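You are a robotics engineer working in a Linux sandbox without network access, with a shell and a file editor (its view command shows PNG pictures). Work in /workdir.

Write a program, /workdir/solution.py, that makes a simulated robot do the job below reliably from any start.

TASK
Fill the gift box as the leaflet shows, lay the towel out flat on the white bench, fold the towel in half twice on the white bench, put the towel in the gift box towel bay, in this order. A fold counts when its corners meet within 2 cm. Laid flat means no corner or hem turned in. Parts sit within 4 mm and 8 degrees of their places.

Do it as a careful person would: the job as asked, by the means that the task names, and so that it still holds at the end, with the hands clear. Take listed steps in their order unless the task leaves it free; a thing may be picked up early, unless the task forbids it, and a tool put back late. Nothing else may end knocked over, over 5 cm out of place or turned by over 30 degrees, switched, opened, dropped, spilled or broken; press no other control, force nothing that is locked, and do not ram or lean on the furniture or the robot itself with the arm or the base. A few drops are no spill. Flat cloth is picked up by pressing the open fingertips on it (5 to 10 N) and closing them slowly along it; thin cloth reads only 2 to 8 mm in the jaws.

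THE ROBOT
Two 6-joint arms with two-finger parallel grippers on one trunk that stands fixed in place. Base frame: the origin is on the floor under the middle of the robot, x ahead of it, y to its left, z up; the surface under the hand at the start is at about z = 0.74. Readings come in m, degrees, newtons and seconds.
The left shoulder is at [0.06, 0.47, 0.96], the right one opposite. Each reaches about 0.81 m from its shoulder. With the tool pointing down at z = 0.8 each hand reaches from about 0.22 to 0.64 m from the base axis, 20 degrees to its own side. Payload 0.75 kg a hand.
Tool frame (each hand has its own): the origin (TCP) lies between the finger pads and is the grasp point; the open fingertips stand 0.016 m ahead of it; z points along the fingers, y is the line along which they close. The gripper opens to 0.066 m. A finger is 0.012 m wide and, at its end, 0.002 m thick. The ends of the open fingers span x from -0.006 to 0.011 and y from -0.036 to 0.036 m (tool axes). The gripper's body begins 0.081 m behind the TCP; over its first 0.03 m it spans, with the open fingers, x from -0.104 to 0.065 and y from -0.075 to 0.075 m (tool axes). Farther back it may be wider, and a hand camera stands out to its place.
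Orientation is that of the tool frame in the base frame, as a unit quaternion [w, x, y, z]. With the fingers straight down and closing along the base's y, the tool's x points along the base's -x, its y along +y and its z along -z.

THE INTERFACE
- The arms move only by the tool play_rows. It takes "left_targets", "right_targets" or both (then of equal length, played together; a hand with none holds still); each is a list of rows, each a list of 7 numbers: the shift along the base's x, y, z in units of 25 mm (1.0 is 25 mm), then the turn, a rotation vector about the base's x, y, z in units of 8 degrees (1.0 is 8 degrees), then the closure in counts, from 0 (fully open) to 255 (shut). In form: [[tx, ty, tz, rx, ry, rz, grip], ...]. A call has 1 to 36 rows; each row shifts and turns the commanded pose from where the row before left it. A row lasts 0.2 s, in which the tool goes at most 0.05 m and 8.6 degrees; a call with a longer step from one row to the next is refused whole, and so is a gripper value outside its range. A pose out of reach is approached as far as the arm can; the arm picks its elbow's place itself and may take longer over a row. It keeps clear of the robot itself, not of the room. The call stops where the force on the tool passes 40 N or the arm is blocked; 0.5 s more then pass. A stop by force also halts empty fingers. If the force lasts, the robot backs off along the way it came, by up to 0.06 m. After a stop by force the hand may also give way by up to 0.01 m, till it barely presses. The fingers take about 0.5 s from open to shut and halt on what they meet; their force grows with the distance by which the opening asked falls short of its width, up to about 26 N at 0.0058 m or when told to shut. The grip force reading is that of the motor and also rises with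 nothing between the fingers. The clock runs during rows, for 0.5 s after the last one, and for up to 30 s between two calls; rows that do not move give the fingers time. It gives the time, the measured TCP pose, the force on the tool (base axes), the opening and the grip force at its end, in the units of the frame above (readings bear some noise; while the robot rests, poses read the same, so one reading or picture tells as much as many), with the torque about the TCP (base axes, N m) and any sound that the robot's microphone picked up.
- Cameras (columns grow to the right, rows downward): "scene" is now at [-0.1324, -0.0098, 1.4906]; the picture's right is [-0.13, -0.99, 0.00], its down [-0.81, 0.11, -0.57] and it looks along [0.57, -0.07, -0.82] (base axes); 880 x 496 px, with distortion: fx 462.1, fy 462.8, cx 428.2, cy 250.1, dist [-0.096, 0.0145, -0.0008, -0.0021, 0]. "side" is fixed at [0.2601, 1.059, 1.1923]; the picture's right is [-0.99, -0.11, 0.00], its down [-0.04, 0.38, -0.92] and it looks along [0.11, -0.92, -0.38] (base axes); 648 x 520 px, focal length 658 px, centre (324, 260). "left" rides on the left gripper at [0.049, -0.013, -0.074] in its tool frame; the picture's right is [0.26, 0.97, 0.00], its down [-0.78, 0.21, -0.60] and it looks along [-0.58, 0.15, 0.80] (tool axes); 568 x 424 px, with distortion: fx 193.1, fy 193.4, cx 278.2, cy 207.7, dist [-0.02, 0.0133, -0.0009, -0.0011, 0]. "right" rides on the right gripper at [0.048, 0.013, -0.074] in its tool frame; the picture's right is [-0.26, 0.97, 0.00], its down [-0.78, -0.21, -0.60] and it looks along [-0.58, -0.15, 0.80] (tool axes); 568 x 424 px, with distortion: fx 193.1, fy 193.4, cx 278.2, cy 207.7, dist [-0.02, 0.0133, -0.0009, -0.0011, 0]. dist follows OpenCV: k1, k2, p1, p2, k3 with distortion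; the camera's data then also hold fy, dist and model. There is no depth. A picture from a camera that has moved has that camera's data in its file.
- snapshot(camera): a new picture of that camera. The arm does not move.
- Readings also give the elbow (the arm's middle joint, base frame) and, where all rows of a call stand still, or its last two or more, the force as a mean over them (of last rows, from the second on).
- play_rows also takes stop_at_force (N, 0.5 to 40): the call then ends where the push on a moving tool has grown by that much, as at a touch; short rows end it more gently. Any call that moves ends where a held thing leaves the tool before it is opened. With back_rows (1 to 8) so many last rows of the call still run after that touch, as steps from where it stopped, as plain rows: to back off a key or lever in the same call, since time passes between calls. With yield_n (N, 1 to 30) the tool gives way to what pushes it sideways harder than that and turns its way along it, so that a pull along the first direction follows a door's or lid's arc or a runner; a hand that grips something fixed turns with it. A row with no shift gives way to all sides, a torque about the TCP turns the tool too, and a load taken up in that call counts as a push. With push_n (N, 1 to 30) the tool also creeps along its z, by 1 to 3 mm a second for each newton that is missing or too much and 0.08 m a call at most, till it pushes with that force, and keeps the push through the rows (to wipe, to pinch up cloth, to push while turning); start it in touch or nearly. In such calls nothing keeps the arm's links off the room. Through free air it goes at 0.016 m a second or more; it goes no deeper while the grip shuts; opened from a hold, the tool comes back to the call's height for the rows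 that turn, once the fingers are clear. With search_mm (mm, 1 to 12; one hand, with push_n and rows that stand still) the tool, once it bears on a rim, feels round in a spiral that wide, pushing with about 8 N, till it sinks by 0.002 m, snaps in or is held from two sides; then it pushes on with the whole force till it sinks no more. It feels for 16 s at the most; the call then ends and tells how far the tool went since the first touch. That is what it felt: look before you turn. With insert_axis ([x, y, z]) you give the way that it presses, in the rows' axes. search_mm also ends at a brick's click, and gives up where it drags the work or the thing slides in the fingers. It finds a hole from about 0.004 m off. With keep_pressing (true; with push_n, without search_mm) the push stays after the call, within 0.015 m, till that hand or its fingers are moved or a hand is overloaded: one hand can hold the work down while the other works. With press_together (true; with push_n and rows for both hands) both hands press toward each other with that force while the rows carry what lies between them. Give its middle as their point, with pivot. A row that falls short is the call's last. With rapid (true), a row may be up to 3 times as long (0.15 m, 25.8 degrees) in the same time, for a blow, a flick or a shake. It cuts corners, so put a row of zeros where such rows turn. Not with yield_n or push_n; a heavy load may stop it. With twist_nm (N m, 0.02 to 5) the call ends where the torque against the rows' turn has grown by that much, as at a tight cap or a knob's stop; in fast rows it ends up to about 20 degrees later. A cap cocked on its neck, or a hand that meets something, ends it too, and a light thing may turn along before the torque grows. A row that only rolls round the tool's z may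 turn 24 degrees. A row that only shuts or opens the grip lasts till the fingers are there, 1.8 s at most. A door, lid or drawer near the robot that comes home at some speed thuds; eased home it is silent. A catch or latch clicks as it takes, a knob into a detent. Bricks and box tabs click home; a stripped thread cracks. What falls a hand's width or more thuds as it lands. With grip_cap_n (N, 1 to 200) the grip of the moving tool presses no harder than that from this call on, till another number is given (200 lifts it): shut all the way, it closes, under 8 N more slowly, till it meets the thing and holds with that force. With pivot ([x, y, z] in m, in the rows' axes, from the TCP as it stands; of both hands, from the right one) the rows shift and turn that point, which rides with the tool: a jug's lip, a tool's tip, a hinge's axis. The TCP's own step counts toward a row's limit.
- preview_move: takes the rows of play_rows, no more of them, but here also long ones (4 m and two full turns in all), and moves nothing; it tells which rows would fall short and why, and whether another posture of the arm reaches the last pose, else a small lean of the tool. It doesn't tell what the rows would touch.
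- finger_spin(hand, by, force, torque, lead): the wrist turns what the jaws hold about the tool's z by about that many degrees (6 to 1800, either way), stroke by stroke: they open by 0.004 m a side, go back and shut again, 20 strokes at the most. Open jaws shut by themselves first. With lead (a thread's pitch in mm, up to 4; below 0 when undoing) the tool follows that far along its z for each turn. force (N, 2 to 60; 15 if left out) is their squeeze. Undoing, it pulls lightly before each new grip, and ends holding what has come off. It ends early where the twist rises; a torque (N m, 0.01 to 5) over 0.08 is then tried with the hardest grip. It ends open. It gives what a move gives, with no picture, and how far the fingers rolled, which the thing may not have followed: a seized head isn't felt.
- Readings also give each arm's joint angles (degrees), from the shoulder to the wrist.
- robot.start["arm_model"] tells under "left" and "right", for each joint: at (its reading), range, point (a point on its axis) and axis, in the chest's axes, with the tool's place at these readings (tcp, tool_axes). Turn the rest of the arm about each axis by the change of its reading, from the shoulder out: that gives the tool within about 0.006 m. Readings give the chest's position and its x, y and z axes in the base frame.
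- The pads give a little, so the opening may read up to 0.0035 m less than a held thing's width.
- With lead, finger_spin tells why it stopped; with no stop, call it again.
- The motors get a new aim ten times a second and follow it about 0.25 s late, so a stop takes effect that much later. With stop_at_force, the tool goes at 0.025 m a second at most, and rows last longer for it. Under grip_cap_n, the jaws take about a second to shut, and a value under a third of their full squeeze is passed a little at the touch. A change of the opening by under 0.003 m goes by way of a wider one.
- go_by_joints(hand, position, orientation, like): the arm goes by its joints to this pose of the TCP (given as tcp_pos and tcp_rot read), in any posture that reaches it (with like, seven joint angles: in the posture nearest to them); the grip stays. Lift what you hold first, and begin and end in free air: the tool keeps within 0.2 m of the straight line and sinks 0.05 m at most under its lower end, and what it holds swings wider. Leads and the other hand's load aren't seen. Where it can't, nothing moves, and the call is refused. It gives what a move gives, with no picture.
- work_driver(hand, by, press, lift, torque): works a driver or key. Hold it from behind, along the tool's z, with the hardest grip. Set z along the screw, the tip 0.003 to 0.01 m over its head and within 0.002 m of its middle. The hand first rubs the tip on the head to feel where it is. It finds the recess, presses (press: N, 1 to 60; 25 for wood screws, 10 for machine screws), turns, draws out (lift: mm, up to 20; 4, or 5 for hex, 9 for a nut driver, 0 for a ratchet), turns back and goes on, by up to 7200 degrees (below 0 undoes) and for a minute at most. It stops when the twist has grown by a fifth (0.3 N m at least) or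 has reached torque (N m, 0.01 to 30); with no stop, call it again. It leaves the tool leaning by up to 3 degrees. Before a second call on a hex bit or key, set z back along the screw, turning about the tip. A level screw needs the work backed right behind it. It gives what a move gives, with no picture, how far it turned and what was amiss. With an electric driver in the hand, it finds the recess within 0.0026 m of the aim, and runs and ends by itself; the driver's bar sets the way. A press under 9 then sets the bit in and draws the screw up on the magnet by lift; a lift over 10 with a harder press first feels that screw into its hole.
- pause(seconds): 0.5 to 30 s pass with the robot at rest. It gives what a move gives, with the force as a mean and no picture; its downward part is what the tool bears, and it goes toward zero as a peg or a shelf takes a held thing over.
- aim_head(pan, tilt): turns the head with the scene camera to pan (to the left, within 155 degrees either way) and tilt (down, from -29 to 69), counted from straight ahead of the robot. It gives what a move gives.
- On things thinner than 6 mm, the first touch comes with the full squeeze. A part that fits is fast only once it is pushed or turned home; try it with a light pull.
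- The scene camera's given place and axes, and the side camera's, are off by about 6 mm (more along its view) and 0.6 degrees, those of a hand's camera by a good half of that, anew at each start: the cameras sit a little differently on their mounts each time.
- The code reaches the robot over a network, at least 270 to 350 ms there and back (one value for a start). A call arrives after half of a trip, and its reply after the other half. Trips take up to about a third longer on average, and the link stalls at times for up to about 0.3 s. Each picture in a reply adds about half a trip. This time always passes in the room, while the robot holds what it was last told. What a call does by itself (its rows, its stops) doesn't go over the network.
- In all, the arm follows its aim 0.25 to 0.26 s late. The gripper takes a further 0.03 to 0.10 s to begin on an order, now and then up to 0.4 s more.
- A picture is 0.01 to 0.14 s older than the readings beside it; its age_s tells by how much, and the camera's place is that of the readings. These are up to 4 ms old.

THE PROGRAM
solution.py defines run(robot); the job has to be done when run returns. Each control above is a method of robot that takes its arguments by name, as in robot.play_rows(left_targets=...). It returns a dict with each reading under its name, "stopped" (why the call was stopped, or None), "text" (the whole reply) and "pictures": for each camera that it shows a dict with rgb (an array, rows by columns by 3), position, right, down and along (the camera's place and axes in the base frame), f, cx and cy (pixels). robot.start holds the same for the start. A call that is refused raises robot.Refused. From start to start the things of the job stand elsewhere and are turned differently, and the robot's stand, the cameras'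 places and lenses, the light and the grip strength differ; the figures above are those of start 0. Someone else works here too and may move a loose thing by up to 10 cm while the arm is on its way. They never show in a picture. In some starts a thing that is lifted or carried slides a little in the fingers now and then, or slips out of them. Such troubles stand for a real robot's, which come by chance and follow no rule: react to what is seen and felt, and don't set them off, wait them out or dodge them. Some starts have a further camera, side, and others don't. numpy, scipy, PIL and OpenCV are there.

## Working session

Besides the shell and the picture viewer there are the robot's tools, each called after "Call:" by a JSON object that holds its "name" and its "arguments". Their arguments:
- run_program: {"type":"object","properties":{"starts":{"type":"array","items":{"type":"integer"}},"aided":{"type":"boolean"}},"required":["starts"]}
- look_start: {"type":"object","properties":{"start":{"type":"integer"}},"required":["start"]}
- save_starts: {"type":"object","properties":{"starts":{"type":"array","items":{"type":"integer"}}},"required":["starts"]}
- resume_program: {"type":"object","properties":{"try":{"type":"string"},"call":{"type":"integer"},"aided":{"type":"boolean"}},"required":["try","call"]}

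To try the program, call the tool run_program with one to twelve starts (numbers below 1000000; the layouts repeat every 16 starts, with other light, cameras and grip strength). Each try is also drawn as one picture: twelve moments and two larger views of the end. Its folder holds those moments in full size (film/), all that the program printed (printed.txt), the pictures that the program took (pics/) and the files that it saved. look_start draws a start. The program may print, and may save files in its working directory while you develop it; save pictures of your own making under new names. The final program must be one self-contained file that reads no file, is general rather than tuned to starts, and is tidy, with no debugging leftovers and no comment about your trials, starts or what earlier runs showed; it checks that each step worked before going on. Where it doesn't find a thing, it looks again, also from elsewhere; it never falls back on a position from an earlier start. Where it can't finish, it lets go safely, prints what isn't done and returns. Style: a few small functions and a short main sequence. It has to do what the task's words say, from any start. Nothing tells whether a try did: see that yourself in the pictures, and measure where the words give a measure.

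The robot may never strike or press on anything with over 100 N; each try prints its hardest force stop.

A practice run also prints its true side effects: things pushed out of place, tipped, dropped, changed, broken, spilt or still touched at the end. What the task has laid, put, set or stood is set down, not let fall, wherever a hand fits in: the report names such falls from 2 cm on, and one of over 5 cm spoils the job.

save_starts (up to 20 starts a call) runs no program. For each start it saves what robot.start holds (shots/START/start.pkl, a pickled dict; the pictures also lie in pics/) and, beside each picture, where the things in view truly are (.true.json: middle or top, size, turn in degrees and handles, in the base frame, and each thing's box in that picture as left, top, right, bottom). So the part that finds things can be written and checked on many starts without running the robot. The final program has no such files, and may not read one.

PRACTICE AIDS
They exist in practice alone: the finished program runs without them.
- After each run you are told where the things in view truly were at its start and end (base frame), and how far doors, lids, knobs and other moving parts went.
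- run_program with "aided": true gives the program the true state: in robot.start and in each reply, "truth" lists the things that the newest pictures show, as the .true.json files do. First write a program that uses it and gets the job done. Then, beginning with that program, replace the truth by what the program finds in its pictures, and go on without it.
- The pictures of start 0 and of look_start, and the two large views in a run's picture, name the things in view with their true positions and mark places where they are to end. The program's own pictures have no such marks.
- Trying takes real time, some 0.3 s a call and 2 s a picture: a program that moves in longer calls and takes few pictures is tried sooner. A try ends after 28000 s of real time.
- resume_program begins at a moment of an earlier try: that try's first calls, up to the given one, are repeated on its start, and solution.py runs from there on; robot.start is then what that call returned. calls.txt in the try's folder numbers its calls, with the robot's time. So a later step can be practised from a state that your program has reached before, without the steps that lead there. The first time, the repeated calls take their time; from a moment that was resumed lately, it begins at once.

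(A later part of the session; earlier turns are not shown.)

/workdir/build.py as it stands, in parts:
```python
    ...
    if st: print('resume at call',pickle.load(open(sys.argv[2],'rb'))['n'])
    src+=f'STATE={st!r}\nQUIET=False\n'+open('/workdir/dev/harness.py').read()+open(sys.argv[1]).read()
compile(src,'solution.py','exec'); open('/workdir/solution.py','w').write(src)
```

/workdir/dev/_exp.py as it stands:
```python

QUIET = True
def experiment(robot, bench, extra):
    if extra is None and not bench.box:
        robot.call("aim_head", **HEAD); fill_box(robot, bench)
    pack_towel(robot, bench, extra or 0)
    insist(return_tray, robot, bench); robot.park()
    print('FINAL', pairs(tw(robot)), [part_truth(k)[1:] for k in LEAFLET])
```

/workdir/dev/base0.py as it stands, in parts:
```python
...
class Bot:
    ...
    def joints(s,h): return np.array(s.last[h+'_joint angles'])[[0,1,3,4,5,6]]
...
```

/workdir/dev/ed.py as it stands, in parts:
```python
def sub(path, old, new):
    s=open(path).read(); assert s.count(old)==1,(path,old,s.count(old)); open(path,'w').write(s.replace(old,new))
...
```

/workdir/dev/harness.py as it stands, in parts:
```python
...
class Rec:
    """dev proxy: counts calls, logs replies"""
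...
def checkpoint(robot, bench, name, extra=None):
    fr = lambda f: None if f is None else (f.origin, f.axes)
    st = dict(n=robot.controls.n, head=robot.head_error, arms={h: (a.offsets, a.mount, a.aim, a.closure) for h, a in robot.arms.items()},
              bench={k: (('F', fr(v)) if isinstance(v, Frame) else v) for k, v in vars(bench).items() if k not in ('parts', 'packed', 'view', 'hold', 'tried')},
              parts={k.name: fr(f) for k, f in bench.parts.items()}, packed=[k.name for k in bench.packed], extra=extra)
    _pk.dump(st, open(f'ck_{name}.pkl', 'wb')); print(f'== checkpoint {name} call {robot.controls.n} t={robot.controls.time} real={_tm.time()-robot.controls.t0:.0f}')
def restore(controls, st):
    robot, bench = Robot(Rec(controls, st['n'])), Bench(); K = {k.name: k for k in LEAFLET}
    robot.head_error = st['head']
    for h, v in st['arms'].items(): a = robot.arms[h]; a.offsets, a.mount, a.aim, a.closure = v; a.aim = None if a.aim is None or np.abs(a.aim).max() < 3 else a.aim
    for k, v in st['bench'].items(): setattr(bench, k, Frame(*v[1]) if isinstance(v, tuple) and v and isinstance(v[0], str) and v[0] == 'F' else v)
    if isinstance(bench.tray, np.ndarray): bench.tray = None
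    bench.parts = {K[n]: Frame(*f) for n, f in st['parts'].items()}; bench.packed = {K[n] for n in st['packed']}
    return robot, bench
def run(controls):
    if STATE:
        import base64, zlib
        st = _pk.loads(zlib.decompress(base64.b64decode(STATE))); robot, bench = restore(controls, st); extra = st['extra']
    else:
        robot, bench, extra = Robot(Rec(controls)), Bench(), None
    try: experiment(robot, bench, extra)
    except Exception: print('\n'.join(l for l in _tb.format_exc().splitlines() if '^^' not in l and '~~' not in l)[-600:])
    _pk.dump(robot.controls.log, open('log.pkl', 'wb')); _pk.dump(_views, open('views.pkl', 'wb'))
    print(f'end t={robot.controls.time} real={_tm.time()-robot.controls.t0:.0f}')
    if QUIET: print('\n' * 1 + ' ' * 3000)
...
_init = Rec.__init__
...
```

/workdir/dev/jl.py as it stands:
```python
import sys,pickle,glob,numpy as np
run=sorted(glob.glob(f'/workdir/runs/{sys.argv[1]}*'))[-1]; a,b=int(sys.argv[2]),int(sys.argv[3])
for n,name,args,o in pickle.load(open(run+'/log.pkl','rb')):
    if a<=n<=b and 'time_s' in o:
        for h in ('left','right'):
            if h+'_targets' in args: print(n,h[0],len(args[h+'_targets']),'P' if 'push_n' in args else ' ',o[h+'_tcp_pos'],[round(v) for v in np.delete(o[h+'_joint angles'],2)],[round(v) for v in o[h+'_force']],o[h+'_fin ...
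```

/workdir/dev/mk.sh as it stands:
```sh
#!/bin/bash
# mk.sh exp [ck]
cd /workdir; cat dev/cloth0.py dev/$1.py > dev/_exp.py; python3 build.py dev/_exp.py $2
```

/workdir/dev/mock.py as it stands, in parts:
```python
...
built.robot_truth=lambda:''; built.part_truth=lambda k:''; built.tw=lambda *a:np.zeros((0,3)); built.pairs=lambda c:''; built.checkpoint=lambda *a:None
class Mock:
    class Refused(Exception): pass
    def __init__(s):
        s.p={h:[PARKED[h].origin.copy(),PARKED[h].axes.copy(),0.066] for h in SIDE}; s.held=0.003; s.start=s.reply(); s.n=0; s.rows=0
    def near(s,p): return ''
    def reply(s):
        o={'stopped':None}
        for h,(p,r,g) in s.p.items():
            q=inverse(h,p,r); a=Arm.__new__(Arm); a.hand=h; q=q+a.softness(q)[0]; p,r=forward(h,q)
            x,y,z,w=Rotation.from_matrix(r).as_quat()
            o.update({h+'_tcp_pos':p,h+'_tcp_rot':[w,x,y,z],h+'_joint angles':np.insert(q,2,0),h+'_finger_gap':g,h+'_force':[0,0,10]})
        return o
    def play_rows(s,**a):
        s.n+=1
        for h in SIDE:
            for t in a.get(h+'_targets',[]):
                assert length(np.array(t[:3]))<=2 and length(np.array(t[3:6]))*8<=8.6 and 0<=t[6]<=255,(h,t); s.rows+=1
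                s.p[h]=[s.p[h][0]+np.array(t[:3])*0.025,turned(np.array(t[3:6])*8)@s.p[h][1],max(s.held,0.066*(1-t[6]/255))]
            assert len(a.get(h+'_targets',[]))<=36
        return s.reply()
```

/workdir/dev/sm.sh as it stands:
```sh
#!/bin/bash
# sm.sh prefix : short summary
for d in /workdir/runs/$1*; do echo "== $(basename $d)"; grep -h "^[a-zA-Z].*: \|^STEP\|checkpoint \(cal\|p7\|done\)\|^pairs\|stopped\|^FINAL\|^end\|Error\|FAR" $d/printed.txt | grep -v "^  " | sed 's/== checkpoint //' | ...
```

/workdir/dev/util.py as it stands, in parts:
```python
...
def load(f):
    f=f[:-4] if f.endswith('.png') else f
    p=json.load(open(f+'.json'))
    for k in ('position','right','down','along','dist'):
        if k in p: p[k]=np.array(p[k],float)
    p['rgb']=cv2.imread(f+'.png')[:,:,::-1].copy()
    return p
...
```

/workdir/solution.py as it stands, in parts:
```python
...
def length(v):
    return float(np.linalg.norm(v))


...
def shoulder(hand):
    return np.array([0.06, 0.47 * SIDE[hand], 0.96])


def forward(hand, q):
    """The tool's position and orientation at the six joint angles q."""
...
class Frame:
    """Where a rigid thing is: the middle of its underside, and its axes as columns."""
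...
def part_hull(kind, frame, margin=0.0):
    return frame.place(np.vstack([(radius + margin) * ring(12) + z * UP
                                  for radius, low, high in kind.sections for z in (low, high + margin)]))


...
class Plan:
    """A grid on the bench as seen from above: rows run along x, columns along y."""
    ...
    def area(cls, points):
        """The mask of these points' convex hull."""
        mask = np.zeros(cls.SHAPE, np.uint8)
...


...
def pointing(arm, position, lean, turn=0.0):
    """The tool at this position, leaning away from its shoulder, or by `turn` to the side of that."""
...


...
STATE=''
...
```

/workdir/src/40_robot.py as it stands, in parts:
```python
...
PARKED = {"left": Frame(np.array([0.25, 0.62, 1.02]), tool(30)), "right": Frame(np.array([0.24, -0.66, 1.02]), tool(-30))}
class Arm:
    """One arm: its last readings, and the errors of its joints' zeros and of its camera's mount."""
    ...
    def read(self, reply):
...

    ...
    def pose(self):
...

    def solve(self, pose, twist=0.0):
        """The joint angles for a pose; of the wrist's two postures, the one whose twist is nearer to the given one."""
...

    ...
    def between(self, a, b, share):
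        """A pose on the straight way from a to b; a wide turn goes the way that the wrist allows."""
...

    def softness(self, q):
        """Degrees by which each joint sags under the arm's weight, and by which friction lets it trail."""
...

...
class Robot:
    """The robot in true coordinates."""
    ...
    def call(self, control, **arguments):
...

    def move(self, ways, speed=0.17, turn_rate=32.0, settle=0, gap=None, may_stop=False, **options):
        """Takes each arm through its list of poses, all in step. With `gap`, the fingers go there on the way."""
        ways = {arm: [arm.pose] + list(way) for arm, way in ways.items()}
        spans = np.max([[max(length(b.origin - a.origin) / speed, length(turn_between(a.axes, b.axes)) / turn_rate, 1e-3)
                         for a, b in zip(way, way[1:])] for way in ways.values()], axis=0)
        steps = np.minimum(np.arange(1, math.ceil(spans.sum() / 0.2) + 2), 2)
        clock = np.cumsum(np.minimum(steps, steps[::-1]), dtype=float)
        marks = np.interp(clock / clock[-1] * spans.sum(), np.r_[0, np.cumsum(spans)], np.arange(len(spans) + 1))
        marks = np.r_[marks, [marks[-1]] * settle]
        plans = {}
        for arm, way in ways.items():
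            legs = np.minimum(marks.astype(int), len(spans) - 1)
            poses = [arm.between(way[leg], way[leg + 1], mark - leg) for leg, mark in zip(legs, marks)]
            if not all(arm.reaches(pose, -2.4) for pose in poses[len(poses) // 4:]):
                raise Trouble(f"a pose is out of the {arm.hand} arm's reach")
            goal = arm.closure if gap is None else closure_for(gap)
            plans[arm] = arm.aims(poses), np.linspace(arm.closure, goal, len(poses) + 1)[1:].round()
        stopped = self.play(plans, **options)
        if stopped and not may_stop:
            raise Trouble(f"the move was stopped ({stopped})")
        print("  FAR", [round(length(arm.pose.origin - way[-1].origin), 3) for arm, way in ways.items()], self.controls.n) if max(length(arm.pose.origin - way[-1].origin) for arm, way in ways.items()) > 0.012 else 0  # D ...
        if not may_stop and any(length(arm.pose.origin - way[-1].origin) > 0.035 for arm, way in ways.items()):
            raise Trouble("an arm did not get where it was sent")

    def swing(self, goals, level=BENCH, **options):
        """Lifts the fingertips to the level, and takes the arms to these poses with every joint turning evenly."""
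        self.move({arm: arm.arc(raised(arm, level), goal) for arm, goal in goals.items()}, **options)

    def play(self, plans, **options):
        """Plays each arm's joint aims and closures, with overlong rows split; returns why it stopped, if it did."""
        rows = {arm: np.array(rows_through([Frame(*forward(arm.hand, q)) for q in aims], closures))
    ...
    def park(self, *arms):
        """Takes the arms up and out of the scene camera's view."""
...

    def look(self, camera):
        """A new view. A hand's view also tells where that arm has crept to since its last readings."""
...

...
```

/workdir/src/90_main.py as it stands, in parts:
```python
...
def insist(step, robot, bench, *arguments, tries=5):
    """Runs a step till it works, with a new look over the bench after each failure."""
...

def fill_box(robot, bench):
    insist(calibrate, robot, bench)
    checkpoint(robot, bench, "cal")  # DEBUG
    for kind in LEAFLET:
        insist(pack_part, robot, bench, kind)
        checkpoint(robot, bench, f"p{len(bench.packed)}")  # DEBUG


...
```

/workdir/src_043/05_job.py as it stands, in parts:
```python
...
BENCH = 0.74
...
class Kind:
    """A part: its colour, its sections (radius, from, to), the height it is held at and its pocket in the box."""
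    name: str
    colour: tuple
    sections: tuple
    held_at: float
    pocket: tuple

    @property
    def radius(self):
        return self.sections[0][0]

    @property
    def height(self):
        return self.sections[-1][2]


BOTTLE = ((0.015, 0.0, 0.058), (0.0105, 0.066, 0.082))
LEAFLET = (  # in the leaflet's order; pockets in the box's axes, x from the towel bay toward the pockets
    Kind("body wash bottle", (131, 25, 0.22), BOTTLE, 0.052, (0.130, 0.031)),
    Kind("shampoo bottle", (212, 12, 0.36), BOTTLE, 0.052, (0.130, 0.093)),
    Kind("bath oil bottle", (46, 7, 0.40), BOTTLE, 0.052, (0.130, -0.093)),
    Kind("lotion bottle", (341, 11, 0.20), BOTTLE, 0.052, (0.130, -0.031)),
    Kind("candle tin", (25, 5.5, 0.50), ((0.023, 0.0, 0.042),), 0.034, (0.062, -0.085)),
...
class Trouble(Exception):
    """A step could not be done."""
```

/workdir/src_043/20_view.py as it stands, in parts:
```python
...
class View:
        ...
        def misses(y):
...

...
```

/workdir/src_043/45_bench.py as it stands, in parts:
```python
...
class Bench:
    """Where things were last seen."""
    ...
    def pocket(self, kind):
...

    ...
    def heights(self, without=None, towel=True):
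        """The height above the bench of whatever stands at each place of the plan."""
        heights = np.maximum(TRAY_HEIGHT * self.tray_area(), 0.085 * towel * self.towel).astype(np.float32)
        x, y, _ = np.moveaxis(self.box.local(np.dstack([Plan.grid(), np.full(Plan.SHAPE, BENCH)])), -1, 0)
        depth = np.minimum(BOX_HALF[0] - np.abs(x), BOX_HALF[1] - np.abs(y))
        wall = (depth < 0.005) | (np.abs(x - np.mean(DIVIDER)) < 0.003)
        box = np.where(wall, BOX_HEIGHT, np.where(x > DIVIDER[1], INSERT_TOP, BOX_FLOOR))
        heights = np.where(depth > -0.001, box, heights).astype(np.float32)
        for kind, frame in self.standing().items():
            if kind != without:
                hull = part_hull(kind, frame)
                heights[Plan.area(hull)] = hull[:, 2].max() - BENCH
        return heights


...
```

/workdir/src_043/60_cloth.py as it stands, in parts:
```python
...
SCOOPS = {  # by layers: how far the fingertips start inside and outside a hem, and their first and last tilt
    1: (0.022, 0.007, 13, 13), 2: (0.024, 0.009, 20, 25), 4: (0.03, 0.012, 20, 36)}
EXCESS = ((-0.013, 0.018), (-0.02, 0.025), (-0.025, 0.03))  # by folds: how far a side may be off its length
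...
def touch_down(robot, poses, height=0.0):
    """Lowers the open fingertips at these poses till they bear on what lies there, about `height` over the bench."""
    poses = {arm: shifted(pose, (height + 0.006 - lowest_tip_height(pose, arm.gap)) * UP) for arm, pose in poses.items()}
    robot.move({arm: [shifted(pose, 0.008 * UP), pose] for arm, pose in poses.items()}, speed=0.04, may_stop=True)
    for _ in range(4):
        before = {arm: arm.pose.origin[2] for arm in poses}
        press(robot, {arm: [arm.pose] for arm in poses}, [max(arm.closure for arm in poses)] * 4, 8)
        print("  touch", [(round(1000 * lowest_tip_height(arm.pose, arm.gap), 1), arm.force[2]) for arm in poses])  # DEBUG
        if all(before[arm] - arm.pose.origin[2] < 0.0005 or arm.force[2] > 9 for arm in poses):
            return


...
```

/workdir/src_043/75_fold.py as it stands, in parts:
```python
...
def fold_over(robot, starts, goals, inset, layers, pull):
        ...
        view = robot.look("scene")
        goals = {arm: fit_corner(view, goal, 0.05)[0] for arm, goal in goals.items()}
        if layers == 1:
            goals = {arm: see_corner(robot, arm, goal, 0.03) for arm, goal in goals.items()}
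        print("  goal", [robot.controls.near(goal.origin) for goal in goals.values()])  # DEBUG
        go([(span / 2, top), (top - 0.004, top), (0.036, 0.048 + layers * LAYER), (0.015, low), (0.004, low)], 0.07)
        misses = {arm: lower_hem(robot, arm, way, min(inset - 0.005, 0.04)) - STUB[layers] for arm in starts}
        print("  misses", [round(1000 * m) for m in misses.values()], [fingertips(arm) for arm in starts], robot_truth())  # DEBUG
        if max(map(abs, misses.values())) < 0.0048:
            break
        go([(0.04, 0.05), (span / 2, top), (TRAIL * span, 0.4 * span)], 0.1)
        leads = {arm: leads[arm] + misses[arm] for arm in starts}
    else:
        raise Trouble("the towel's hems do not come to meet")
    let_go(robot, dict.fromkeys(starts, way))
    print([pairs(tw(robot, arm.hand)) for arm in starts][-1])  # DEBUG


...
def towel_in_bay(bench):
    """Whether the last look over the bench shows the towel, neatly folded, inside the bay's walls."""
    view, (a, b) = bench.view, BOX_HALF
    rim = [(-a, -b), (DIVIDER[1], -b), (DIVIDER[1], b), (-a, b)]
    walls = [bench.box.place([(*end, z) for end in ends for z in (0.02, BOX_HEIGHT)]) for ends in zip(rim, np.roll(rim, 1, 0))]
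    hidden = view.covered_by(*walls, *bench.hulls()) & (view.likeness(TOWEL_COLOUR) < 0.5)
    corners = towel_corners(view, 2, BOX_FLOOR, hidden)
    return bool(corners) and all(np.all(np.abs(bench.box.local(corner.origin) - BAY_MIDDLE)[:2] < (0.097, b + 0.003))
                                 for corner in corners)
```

View /workdir/v/a.png

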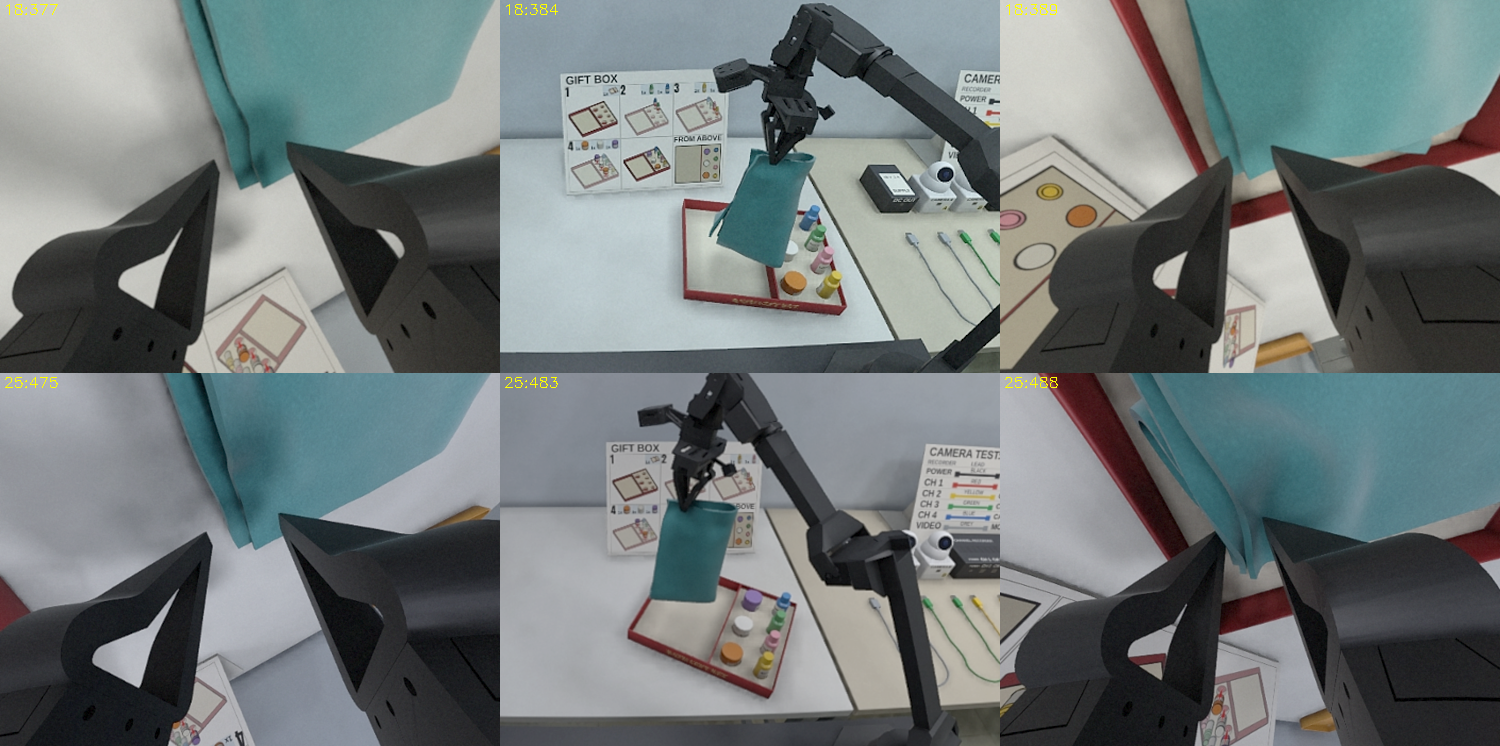

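```bash
cd /workdir/dev; ./sm.sh 044_start16 130 60; ./sm.sh 044_start18 130 60 | tail -12; python3 - <<'E'
import pickle
for r in (16,18,17,25):
    for n,name,args,o in pickle.load(open(f'/workdir/runs/044_start{r}/log.pkl','rb')):
        if 'time_s' in o and 'posture' in o['text']:
            print(r,n,[l[:230] for l in o['text'].split('\n') if 'posture' in l][:1])
E
```

```text
== 044_start16
cal call 21 t=46.0 real=69
p7 call 260 t=411.2 real=483
done0_262 call 262 t=414.5 real=487
STEP spread_towel
done1_377 call 377 t=695.0 real=1175
STEP fold_lengthwise
pairs {'10': [-3.0, 3.0, -5.0], '32': [-3.0, -4.0, 21.0]}
done2_405 call 405 t=752.2 real=1282
STEP fold_across
fold across: the towel's hems do not come to meet
done2_434 call 434 t=842.4 real=1507
STEP spread_towel
spread towel: an arm did not get where it was sent
While freeing the hands: an arm did not get where it was sent
done0_506 call 506 t=995.5 real=2234
STEP spread_towel
spread towel: an arm did not get where it was sent
TimeoutError: cap
end t=1041.9 real=2362
STEP spread_towel
spread towel: an arm did not get where it was sent
survey: the move was stopped (stopped in row 30 (right hand): the arm was blocked; the commanded pose is now the measured one)
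done0_449 call 449 t=896.0 real=1658
STEP spread_towel
done1_503 call 503 t=1024.8 real=2205
STEP fold_lengthwise
pairs {'10': [2.0, 7.0, -8.0], '32': [-1.0, -5.0, 9.0]}
done2_524 call 524 t=1065.4 real=2314
STEP fold_across
TimeoutError: cap
end t=1084.1 real=2353
16 501 ["left hand out of reach, approached as far as the arm can: row 7 (row 7: the arm can't take that pose from this posture; short by 0.008 m and 1.0 degrees)"]
16 503 ["left hand out of reach, approached as far as the arm can: row 1 (row 1: the arm can't take that pose from this posture; short by 0.015 m and 3.0 degrees)"]
16 517 ["left hand out of reach, approached as far as the arm can: row 17 (row 17: the arm can't take that pose from this posture; short by 0.022 m and 4.0 degrees)"]
18 406 ["left hand out of reach, approached as far as the arm can: row 7 (row 7: the arm can't take that pose from this posture; short by 0.015 m and 3.0 degrees)"]
18 434 ["right hand out of reach, approached as far as the arm can: row 6 (row 6: the arm can't take that pose from this posture; short by 0.005 m and 2.0 degrees)"]
18 435 ["right hand out of reach, approached as far as the arm can: row 1 (row 1: the arm can't take that pose from this posture; short by 0.008 m and 2.0 degrees)"]
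17 412 ["right hand out of reach, approached as far as the arm can: row 1 (row 1: the arm can't take that pose from this posture; short by 0.0 m and 3.0 degrees)"]
17 421 ["right hand out of reach, approached as far as the arm can: row 1 (row 1: the arm can't take that pose from this posture; short by 0.0 m and 3.0 degrees)"]
```

```bash
cd /workdir/dev; python3 jl.py 044_start16 492 520 | cut -c1-170; echo; python3 jl.py 044_start18 400 410 | cut -c1-170;  python3 jl.py 044_start18 426 440 | cut -c1-190; python3 - <<'E'
import pickle
for n,name,args,o in pickle.load(open(f'/workdir/runs/044_start16/log.pkl','rb')):
    if n==501: print(o['text'][:1500])
E
```

```text
492 l 6   [0.248, 0.1159, 0.9657] [62, -6, 148, -1, -33, -3] [5, -6, -3] 0.066  
494 l 11   [0.3284, 0.0594, 0.9562] [76, 26, 122, 57, -73, -31] [-1, 7, 4] 0.066  
496 l 4   [0.3827, 0.0378, 0.9587] [69, 30, 113, 53, -67, -33] [-5, 8, 4] 0.066  
498 l 6   [0.4202, 0.0201, 0.9604] [65, 33, 105, 50, -62, -35] [-5, 8, 3] 0.066  
499 l 5   [0.4207, 0.0188, 0.9609] [65, 33, 105, 50, -62, -35] [-3, 4, 5] 0.0021  
500 l 6   [0.4205, 0.0193, 0.9728] [51, 27, 114, 0, -52, -4] [6, -9, -6] 0.0018  
501 l 12   [0.3849, 0.1351, 1.0709] [46, -10, 123, 18, -1, -21] [-2, -2, -7] 0.0018 row 7 (row 7: the arm can't take that pose from this posture; short by 0.008 m and 1.0
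501 r 12   [0.3741, -0.0198, 1.2751] [55, 2, 71, 2, 35, -2] [7, 11, 7] 0.0021  
502 l 2   [0.3851, 0.1351, 1.0718] [46, -10, 123, 19, -1, -21] [0, -2, -4] 0.066  
503 l 18   [0.3872, 0.1369, 1.0724] [46, -10, 123, 20, -1, -23] [3, -4, -3] 0.066 row 1 (row 1: the arm can't take that pose from this posture; short by 0.015 m and 3.0 d
504 r 2   [0.3742, -0.0206, 1.2734] [54, 2, 72, 2, 35, -2] [0, 0, 1] 0.0221  
505 l 23   [0.2439, 0.6189, 1.015] [-38, -22, 121, -1, 82, -12] [3, 0, -2] 0.066  
505 r 23   [0.2411, -0.6548, 1.021] [-48, -19, 117, 3, 81, -19] [6, -6, 3] 0.0221  
509 r 23   [0.3021, -0.0255, 0.8359] [60, 38, 76, 2, 65, 7] [0, -3, 2] 0.06  
511 r 10   [0.3063, -0.0285, 0.7714] [60, 44, 79, 2, 56, 6] [-1, 0, 5] 0.0598  
512 r 4 P [0.3071, -0.0274, 0.7654] [60, 45, 79, 2, 55, 6] [-6, -7, 12] 0.0598  
513 r 14 P [0.3135, -0.0288, 0.7655] [59, 45, 79, 2, 55, 6] [0, -2, 11] 0.009  
514 r 7   [0.3062, -0.0346, 0.8702] [60, 35, 74, 2, 72, 6] [0, -2, -6] 0.0083  
515 r 26   [0.3889, 0.0395, 1.4246] [57, 22, 32, 1, 27, -2] [-9, -15, -15] 0.008  
517 l 18   [0.3755, 0.2299, 1.0575] [37, -23, 136, -16, 1, 12] [5, -4, 1] 0.066 row 17 (row 17: the arm can't take that pose from this posture; short by 0.022 m and 4.0 d
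518 l 2   [0.3752, 0.23, 1.0571] [38, -23, 136, -17, 1, 13] [5, -4, 2] 0.066  
519 l 17   [0.2516, 0.6208, 1.0255] [-37, -22, 118, -1, 83, -10] [-3, -4, -5] 0.066  
520 r 13   [0.3825, 0.0568, 1.1183] [58, 40, 24, 2, 82, -1] [-10, -15, -7] 0.008  

400 r 33   [0.3972, 0.0408, 1.4203] [56, 23, 32, 0, 26, -4] [-9, -15, -16] 0.0129  
402 l 19   [0.3639, 0.1984, 1.2505] [41, -26, 105, 3, 29, 2] [-4, 3, -4] 0.0647  
404 l 6   [0.2485, 0.1142, 1.2402] [62, -27, 109, 3, 25, 1] [3, -5, 5] 0.0647  
406 l 13   [0.321, 0.2052, 1.2375] [46, -36, 125, -14, 2, 17] [4, -4, 5] 0.0647 row 7 (row 7: the arm can't take that pose from this posture; short by 0.015 m and 3.0 deg
407 l 2   [0.3211, 0.2054, 1.2373] [46, -36, 125, -14, 2, 17] [5, -5, 4] 0.0647  
408 l 20   [0.2487, 0.6188, 1.0203] [-41, -22, 120, 3, 82, -8] [-4, -6, -3] 0.0647  
409 r 13   [0.3965, 0.0501, 1.1168] [57, 40, 24, 1, 82, -4] [-7, -9, -6] 0.0129  
410 r 13   [0.4017, 0.0533, 0.7956] [57, 60, 43, 0, 65, -4] [0, 0, 4] 0.0129  
426 r 6   [0.2625, -0.044, 1.2629] [64, -14, 92, 0, 29, -4] [6, 6, 7] 0.0658  
428 r 11   [0.3391, -0.0304, 1.2501] [76, 3, 89, 87, -53, -91] [-1, -11, -6] 0.0658  
430 r 4   [0.3899, -0.0086, 1.2504] [69, 10, 79, 89, -47, -93] [-5, -11, -6] 0.0658  
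432 r 6   [0.4271, 0.007, 1.2529] [66, 16, 70, 92, -43, -98] [-8, -12, -6] 0.0658  
433 r 5   [0.4281, 0.0079, 1.2535] [66, 16, 70, 92, -43, -98] [-3, -6, 0] 0.005  
434 r 6   [0.4281, 0.008, 1.2717] [54, 9, 78, 113, -4, -117] [4, 11, -2] 0.005 row 6 (row 6: the arm can't take that pose from this posture; short by 0.005 m and 2.0 degrees) 
435 l 7   [0.3959, 0.0534, 1.4157] [50, 10, 39, 3, 48, 1] [9, -11, 15] 0.0098  
435 r 7   [0.4283, 0.0067, 1.2689] [54, 8, 78, 128, -4, -132] [3, 6, -2] 0.005 row 1 (row 1: the arm can't take that pose from this posture; short by 0.008 m and 2.0 degrees) 
436 r 2   [0.4276, 0.0072, 1.2673] [54, 8, 78, 136, -5, -139] [1, 3, -1] 0.0658  
437 r 27   [0.4566, -0.0393, 1.2865] [48, 5, 81, 137, -1, -142] [5, 12, 0] 0.0658 row 2 (row 2: joint 6 at its end (1 is at the shoulder); short by 0.015 m and 1.0 degrees) 
438 l 2   [0.3953, 0.0527, 1.4169] [50, 10, 39, 4, 48, 1] [7, -11, 14] 0.0297  
439 l 24   [0.2518, 0.6137, 1.0247] [-39, -23, 120, 3, 82, -7] [6, 3, 2] 0.0297  
439 r 24   [0.2779, -0.6394, 1.0211] [-31, -19, 118, 170, -76, -177] [7, -4, 2] 0.0658  
440 r 32   [0.2462, -0.6421, 1.0124] [-35, -22, 122, 170, -77, -176] [-4, 6, -5] 0.0658  
time_s: 985.1
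left_tcp_pos: [0.3849, 0.1351, 1.0709]
left_tcp_rot: [0.517, 0.341, 0.758, -0.203]
left_force: [-1.8, -1.7, -6.9]
left_moment: [-0.05, -0.2, 0.04]
left_finger_gap: 0.0018
left_grip_force: 33.3
left_joint angles: [46.0, -10.0, 0.0, 123.2, 18.3, -0.6, -21.0]
left_elbow: [0.0649, 0.4651, 1.266]
left hand out of reach, approached as far as the arm can: row 7 (row 7: the arm can't take that pose from this posture; short by 0.008 m and 1.0 degrees)
right_tcp_pos: [0.3741, -0.0198, 1.2751]
right_tcp_rot: [0.51, -0.379, 0.721, 0.275]
right_force: [7.4, 11.4, 7.1]
right_moment: [0.09, -0.07, -0.01]
right_finger_gap: 0.0021
right_grip_force: 33.4
right_joint angles: [54.6, 2.4, 0.0, 71.4, 2.5, 35.4, -1.9]
right_elbow: [0.1019, -0.411, 1.2571]
left joints allow a turn about the tool's z of: [190.0, -290.0]
right joints allow a turn about the tool's z of: [170.0, -170.0]
chest position: [-0.0001, -0.0001, 0.9599]
chest axes: [[1.0, 0.0, 0.0], [0.0, 1.0, 0.0], [0.0, 0.0, 1.0]]
head pan, tilt: [-0.1, 46.1]
```

```bash
cd /workdir/dev; cat t33.py; cat lib.py; cat t31.py | head -60; ls ../shots | head -80 | tr '\n' ' '; grep -n "def part_hull" -A14 ../src/30_things.py; grep -n "class Plan" -A42 ../src/20_view.py
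```

```text
from mock import *
import sys
for run,nmax,k in (('044_start20',62,1),):
    V=views(run); c=Mock(); r=Robot(c); b=Bench(); b.packed={LEAFLET[0]}; n=[k for k in V if k<=nmax and V[k].camera=='scene'][-1]; r.look=lambda cam:V[n]
    b.box=level_frame((0.555,-0.259),-20); survey(r,b); k=LEAFLET[k]; print(run,{q.name[:6]:f.origin[:2].round(2).tolist() for q,f in b.parts.items()},b.box.origin,b.box.heading,b.front)
    ob=Obstacles(b.heights(k)); print(b.pocket(k).origin, length((b.pocket(k).origin-shoulder('right'))[:2]))
    for l in (20,25,30,35,40,45):
        o=[]
        for h in range(-30,70,10):
            pose=holding_pose(k,b.pocket(k),tool(h,l)); o.append(f"{joint_margin('right',pose.origin,pose.axes):.0f}/{joint_margin('right',at(pose.origin,OVER_PARTS+.06),pose.axes):.0f}/{ob.room(pose.place(gripper_points('right',0.038)))}")
        print(l,o)
import glob, sys, types, json, pickle
sys.path.insert(0,'/workdir/dev')
import util
from util import load, truth, save, grid
_src=''.join(open(f).read() for f in sorted(glob.glob('/workdir/src/*.py')))
open('/workdir/dev/built.py','w').write(_src)
from built import *
np.set_printoptions(precision=3,suppress=True,linewidth=170)
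NAMES={'blue':'shampoo bottle','green':'body wash bottle','pink':'lotion bottle','yellow':'bath oil bottle','purple':'bath salt jar','white':'hand cream jar','orange':'candle tin'}
def scene_pic(i): return load(sorted(glob.glob(f'/workdir/runs/003_start{i}/pics/*scene.png'))[1])
K={k.name:k for k in LEAFLET}
def views(run):
    out={}
    for d in pickle.load(open(f'/workdir/runs/{run}/views.pkl','rb')):
        v=View.__new__(View); v.rgb=cv2.imread(f"/workdir/runs/{run}/v{d['n']:04d}_{d['camera']}.png")[:,:,::-1].copy()
        v.eye,v.axes,v.lens,v.dist,v.given,v.joints,v.camera=d['eye'],d['axes'],d['lens'],d['dist'],d['given'],d['joints'],d['camera']
        v.truth=d['truth']; v.pose={h:Frame(p[0],p[1]) for h,p in d['pose'].items()}; v.gap={h:p[2] for h,p in d['pose'].items()}
        out[d['n']]=v
    return out
def zoom(view,centre,half,scale,marks=()):
    x,y=int(centre[0])-half,int(centre[1])-half
    M=np.array([[scale,0,-(x-0.5)*scale-0.5],[0,scale,-(y-0.5)*scale-0.5]],float)
    im=cv2.warpAffine(view.rgb,M,(2*half*scale,2*half*scale),flags=cv2.INTER_CUBIC)
    for px,col in marks:
        for p in np.reshape(px,(-1,2)):
            q=M@[p[0],p[1],1]
            if np.abs(q).max()<9999: cv2.circle(im,(int(round(q[0])),int(round(q[1]))),1,col,-1)
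    return im
from mock import *
import time
V=views('042_start19'); c=Mock(); r=Robot(c); b=Bench(); n=[k for k in V if k<=21][-1]; r.look=lambda cam:V[n]
survey(r,b); built.locate_part=lambda robot,arm,kind,g,*a:g; built.trace_edges=lambda *a:None; built.follow_slide=lambda *a:None; built.refit_held=lambda v,h:h.frame; built.see_box=lambda v,b,h:b.box; built.in_pocket=lambda *a:True; built.lower_part=lambda *a:True
import io,contextlib
for k in LEAFLET:
    c.held=2*k.radius-0.0014; t0=time.time(); s=io.StringIO()
    with contextlib.redirect_stdout(s): pack_part(r,b,k)
    print([l for l in s.getvalue().splitlines() if l[0]!=' '],c.n,round(time.time()-t0,1))
k=LEAFLET[0]; b.packed.discard(k); c.held=0.0286
for place in ((0.35,0.0),(0.45,-0.15),(0.58,-0.35),(0.5,0.2)):
  out=[]
  for h in range(0,360,45):
    b.tried=set(); ax=turned(90*rot('z',h)[:,1]); b.parts[k]=Frame(at(place,BENCH+0.015+0.005*(place[1]<-0.3))-0.041*ax[:,2],ax); t0=time.time(); s=io.StringIO()
    try:
        with contextlib.redirect_stdout(s): pack_part(r,b,k); b.packed.discard(k)
        out.append('+'.join(''.join(l.split()[4:6]) for l in s.getvalue().splitlines() if l.startswith('relay'))+f' {time.time()-t0:.0f}s')
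    except Trouble as t: out.append(str(t)[:22]+f' {time.time()-t0:.0f}s'); b.hold=None; r.park()
  print(place,out)
for p in ((0.3,-0.5),(0.66,-0.2),(0.65,0.2),(0.28,0.0),(0.66,0.0)): print(p,len(views_of(r,np.array(p))))
0 1 10 11 12 13 14 15 2 3 4 5 6 7 8 9 77:def part_hull(kind, frame, margin=0.0):
78-    return frame.place(np.vstack([(radius + margin) * ring(12) + z * UP
79-                                  for radius, low, high in kind.sections for z in (low, high + margin)]))
80-
81-
82-def block_hull(frame, half, height, margin=0.0):
83-    x, y = half[0] + margin, half[1] + margin
84-    return frame.place(list(itertools.product((-x, x), (-y, y), (0, height + margin))))
85-
86-
87-def fit_frame(view, image, guess, outline, spread, reaches, hidden, least):
88-    """Refines a frame by its outline(eye); returns it, the share of the outline found, and the edges."""
89-    @functools.lru_cache(1)
90-    def laid_out(x0):
91-        return outline(guess.moved(np.array(x0)).local(view.eye))
```

```bash
cd /workdir; rm -rf src_044; cp -r src src_044; PYTHONPATH=dev python3 - <<'E'
from ed import *
R='src/40_robot.py'
sub(R,'''        """Takes each arm through its list of poses, all in step. With `gap`, the fingers go there on the way."""
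        ways = {arm: [arm.pose] + list(way) for arm, way in ways.items()}
''','''        """Takes each arm through its list of poses, all in step. With `gap`, the fingers go there on the way."""
        for arm in ways:
            if abs(arm.joints[3]) > 120 and arm.pose.origin[2] > BENCH + 0.15:
                self.right_wrist(arm, arm.pose)
        ways = {arm: [arm.pose] + list(way) for arm, way in ways.items()}
''')
sub(R,'''        plans = {}
        for arm, way in ways.items():
            legs = np.minimum(marks.astype(int), len(spans) - 1)
            poses = [arm.between(way[leg], way[leg + 1], mark - leg) for leg, mark in zip(legs, marks)]
''','''        legs, plans, paths = np.minimum(marks.astype(int), len(spans) - 1), {}, {}
        for arm, way in ways.items():
            poses = paths[arm] = [arm.between(way[leg], way[leg + 1], mark - leg) for leg, mark in zip(legs, marks)]
''')
sub(R,'''            raise Trouble(f"the move was stopped ({stopped})")
''','''            raise Trouble(f"the move was stopped ({stopped})")
        for arm, poses in paths.items():
            if not stopped and abs(arm.joints[4]) < 8 and length(arm.pose.origin - poses[-1].origin) > 0.012:
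                got = np.argmin([length(arm.pose.origin - pose.origin) for pose in poses])
                past = next((k for k in range(got + 1, len(poses)) if abs(arm.solve(poses[k])[4]) > 12), len(poses) - 1)
                print("  STUCK", arm.hand, arm.joints, got, past, len(poses), self.controls.n)  # DEBUG
                self.right_wrist(arm, poses[past])
                if past > 0:
                    rest = {arm: poses[past:] for arm, poses in paths.items()}
                    return self.move(rest, speed, turn_rate, 0, gap, may_stop, **options)
''')
sub(R,'''    def swing(self, goals''','''    def right_wrist(self, arm, pose):
        """Takes an arm whose wrist has stuck straight or has turned over to this pose, by its joints."""
        straightened = [arm.joints * [1, 1, 1, 1, 0.1, 1]] if abs(arm.joints[4]) > 30 else []
        for q in straightened + [arm.solve(pose) - arm.offsets]:
            position, axes = forward(arm.hand, q - arm.softness(q)[0])
            self.call("go_by_joints", hand=arm.hand, position=position.tolist(), like=np.insert(q, 2, 0).tolist(),
                      orientation=np.roll(Rotation.from_matrix(axes).as_quat(), 1).tolist())
        arm.aim = None

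    def swing(self, goals''')
s=open(R).read().replace('right_wrist','free_wrist'); open(R,'w').write(s)

J='src/05_job.py'
sub(J,'''    """A part: its colour, its sections (radius, from, to), the height it is held at and its pocket in the box."""
    name: str
''','''    """A part: its step in the leaflet, colour, sections (radius, from, to), the height it is held at, and its pocket."""
    step: int
    name: str
''')
s=open(J).read()
for n,k in (('body wash',2),('shampoo',2),('bath oil',3),('lotion',3),('candle',4),('hand cream',4),('bath salt',4)): s=s.replace(f'Kind("{n}',f'Kind({k}, "{n}')
s=s.replace("# in the leaflet's order; pockets in the box's axes,","# the pockets are given in the box's axes,")
open(J,'w').write(s)
sub('src/90_main.py','''    for kind in LEAFLET:
        insist(pack''','''    for kind in sorted(LEAFLET, key=lambda kind: (kind.step, -length(bench.pocket(kind).origin - shoulder("right")))):
        insist(pack''')
sub('src/90_main.py','''def fill_box(robot, bench):
''','''def fill_box(robot, bench):
    """Packs the parts step by step; within a step the far pockets first, as the hand reaches over the near ones."""
''')
sub('src/45_bench.py','''            if kind != without:
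                hull = part_hull(kind, frame)
                heights[Plan.area(hull)] = hull[:, 2].max() - BENCH
''','''            for hull in np.split(part_hull(kind, frame), len(kind.sections)) * (kind != without):
                heights = np.maximum(heights, Plan.area(hull) * np.float32(hull[:, 2].max() - BENCH))
''')
F='src/75_fold.py'
sub(F,'''    for _ in range(4):
        view = robot.look("scene")''','''    for tolerance in (0.0048, 0.007, 0.01, 0.013):
        view = robot.look("scene")''')
sub(F,"< 0.0048:","< tolerance:")
sub(F,"leads[arm] + misses[arm]","leads[arm] + 0.6 * misses[arm]")
sub(F,"(0.097, b + 0.003)","(0.103, b + 0.012)")
sub('src/60_cloth.py',"4: (0.03, 0.012, 20, 36)","4: (0.036, 0.015, 29, 40)")

# harness: several checkpoints, chosen by the start's time
H='dev/harness.py'
sub(H,"(a.offsets, a.mount, a.aim, a.closure) for h, a in robot.arms.items()},","(a.offsets, a.mount, a.aim, a.closure) for h, a in robot.arms.items()}, time=robot.controls.time, seen={h: fr(a.seen_from_camera) for h, a in robot.arms.items()},")
sub(H,'''    robot, bench = Robot(Rec(controls, st['n'])), Bench(); K''','''    def init(a, hand, reply): a.hand = hand; a.read(reply); a.seen_from_camera = Frame(*st['seen'][hand])
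    Arm.__init__ = init
    robot, bench = Robot(Rec(controls, st['n'])), Bench(); K''')
sub(H,"st = _pk.loads(zlib.decompress(base64.b64decode(STATE))); robot","st = min(_pk.loads(zlib.decompress(base64.b64decode(STATE))), key=lambda st: abs(st['time'] - controls.start['time_s'])); robot")
open('build.py','w').write('''"""python3 build.py dev/exp.py [checkpoint.pkl ...]  |  python3 build.py final"""
import sys, glob, base64, zlib, pickle, os
import numpy as np
src=''.join(open(f).read() for f in sorted(glob.glob('/workdir/src/*.py')))
def state(path):
    st=pickle.load(open(path,'rb')); print(path,'resume at call',st['n'])
    if 'seen' not in st:
        from scipy.spatial.transform import Rotation
        d=os.path.dirname(path); log=pickle.load(open(d+'/log.pkl','rb'))
        st['time']=[o['time_s'] for n,_,_,o in log if n<=st['n'] and 'time_s' in o][-1]; st['seen']={}
        for h in ('left','right'):
            rel=[]; last=None
            for n,name,a,o in log:
                if 'time_s' in o: last=o
                p=o.get('pictures',{}).get(h)
                if p and last:
                    w,x,y,z=last[h+'_tcp_rot']; R=Rotation.from_quat([x,y,z,w]).as_matrix(); C=np.array([p['right'],p['down'],p['along']]).T
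                    rel.append((C.T@(np.array(last[h+'_tcp_pos'])-p['position']),C.T@R))
            st['seen'][h]=(np.median([r[0] for r in rel],0),Rotation.from_matrix([r[1] for r in rel]).mean().as_matrix())
    return st
if sys.argv[1]=='final':
    src=''.join(l for l in src.splitlines(True) if '# DEBUG' not in l).rstrip()+'\\n'
else:
    st=base64.b64encode(zlib.compress(pickle.dumps([state(p) for p in sys.argv[2:]]))).decode() if len(sys.argv)>2 else ''
    src+=f'STATE={st!r}\\nQUIET=False\\n'+open('/workdir/dev/harness.py').read()+open(sys.argv[1]).read()
compile(src,'solution.py','exec'); open('/workdir/solution.py','w').write(src)
''')
open('dev/mk.sh','w').write('''#!/bin/bash
# mk.sh exp [ck ...]
cd /workdir; e=$1; shift; cp dev/$e.py dev/_exp.py; python3 build.py dev/_exp.py "$@"
''')
sub('dev/mock.py','class Mock:','''def _init(a,hand,reply): a.hand,a.closure,a.offsets,a.mount,a.aim=hand,0,np.zeros(6),np.zeros(6),None; a.read(reply)
Arm.__init__=_init
class Mock:''')
E
cat > dev/e_w.py <<'E'
QUIET = False
def experiment(robot, bench, extra):
    L = robot.left
    for k, dy in enumerate((0.0, 0.02, -0.03, 0.05, -0.06)):
        robot.swing({L: pointing(L, (0.42, 0.02, 0.97), 92)}, BENCH + 0.2)
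        print('A', L.joints)
        robot.move({L: [pointing(L, (0.36, 0.22 + dy, 1.16), 50, 3 * k)]}, speed=0.14)
        print('B', L.joints, length(L.pose.origin - (0.36, 0.22 + dy, 1.16)))
    robot.park()
    q = np.array([-20, -10, 110, 150, -60, -150.0]); p, r = forward('left', q)
    for qq in (q * [1, 1, 1, 0, 0.1, 0], q * [1, 1, 1, 1, 0.1, 1], q):
        p, r = forward('left', qq); robot.call("go_by_joints", hand='left', position=p.tolist(), like=np.insert(qq, 2, 0).tolist(), orientation=np.roll(Rotation.from_matrix(r).as_quat(), 1).tolist())
        print('C', L.joints)
    robot.move({L: [PARKED['left']]}); print('D', L.joints)
E
dev/mk.sh e_w; grep -n "def area" -A8 src/20_view.py; grep -n "CELL" src/20_view.py | head -2
```

```text
(no output)
```

Call:
{"name": "run_program", "arguments": {"starts": [0], "aided": true}}

```text
start 0: the program ran to its end; ended at 25 s after 9 calls; force stops 0; side effects: none; picture: runs/045_start0/film.png
truly, at the start (base frame, m): gift box middle [0.45, -0.369, 0.758], turned -173.0 degrees; shampoo bottle middle [0.556, 0.012, 0.781], turned -158.0 degrees; body wash bottle middle [0.474, -0.049, 0.781], turned 112.0 degrees; lotion bottle middle [0.564, -0.171, 0.781], turned 162.0 degrees; bath oil bottle middle [0.348, 0.114, 0.781], turned 98.0 degrees; bath salt jar middle [0.326, -0.02, 0.766], turned -52.0 degrees; hand cream jar middle [0.459, -0.162, 0.763], turned -168.0 degrees; candle tin middle [0.445, 0.122, 0.761], turned -161.0 degrees; towel middle [0.457, 0.279, 0.773], its own corners [[0.359, 0.289, 0.747], [0.447, 0.339, 0.747], [0.6, 0.235, 0.757], [0.488, 0.351, 0.798]], 23% lying open; white bench top [0.59, -0.08, 0.74], turned -90.0 degrees; gift box towel bay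 top [0.519, -0.36, 0.744], turned -173.0 degrees; towel tray middle [0.476, 0.334, 0.751], turned -75.0 degrees
truly, at the end (base frame, m): gift box middle [0.45, -0.369, 0.758], turned -173.0 degrees; shampoo bottle middle [0.556, 0.012, 0.781], turned -158.0 degrees; body wash bottle middle [0.474, -0.049, 0.781], turned 112.0 degrees; lotion bottle middle [0.564, -0.171, 0.781], turned 162.0 degrees; bath oil bottle middle [0.348, 0.114, 0.781], turned 98.0 degrees; bath salt jar middle [0.326, -0.02, 0.766], turned -52.0 degrees; hand cream jar middle [0.459, -0.162, 0.763], turned -168.0 degrees; candle tin middle [0.445, 0.122, 0.761], turned -161.0 degrees; towel middle [0.457, 0.279, 0.773], its own corners [[0.359, 0.289, 0.747], [0.447, 0.339, 0.747], [0.6, 0.235, 0.757], [0.488, 0.351, 0.798]], 23% lying open; white bench top [0.59, -0.08, 0.74], turned -90.0 degrees; gift box towel bay top [0.519, -0.36, 0.744], turned -173.0 degrees; towel tray middle [0.476, 0.334, 0.751], turned -75.0 degrees; leaflet middle [0.797, -0.179, 0.873], turned -98.0 degrees
A [ 51.3  27.7 114.    0.3 -52.9  -0.1]
  STUCK left [ 46.3 -10.2 123.1  28.2  -1.7 -26.6] 6 7 12 2
B [ 39.6 -23.1 106.6  -0.5  45.7   0.6] 0.007739509028355843
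A [ 51.1  26.7 114.1   0.1 -53.1   0.2]
  STUCK left [ 45.8 -11.  123.8  47.4  -4.2 -44.3] 6 7 12 6
B [ 39.1 -25.5 108.4  -5.3  46.5   6.4] 0.007632168761236983
A [ 51.1  26.9 114.    0.1 -53.1   0. ]
Traceback (most recent call last):
  File "solution.py", line 2234, in run
    try: experiment(robot, bench, extra)
  File "solution.py", line 2261, in experiment
    robot.move({L: [pointing(L, (0.36, 0.22 + dy, 1.16), 50, 3 * k)]}, speed=0.14)
  File "solution.py", line 778, in move
    plans[arm] = arm.aims(poses), np.linspace(arm.closure, goal, len(poses) + 1)[1:].round()
  File "solution.py", line 696, in aims
    raise Trouble(f"the {self.hand} wrist would wind up")
<run_path>.Trouble: the left wrist would wind up
end t=24.8 real=31
```

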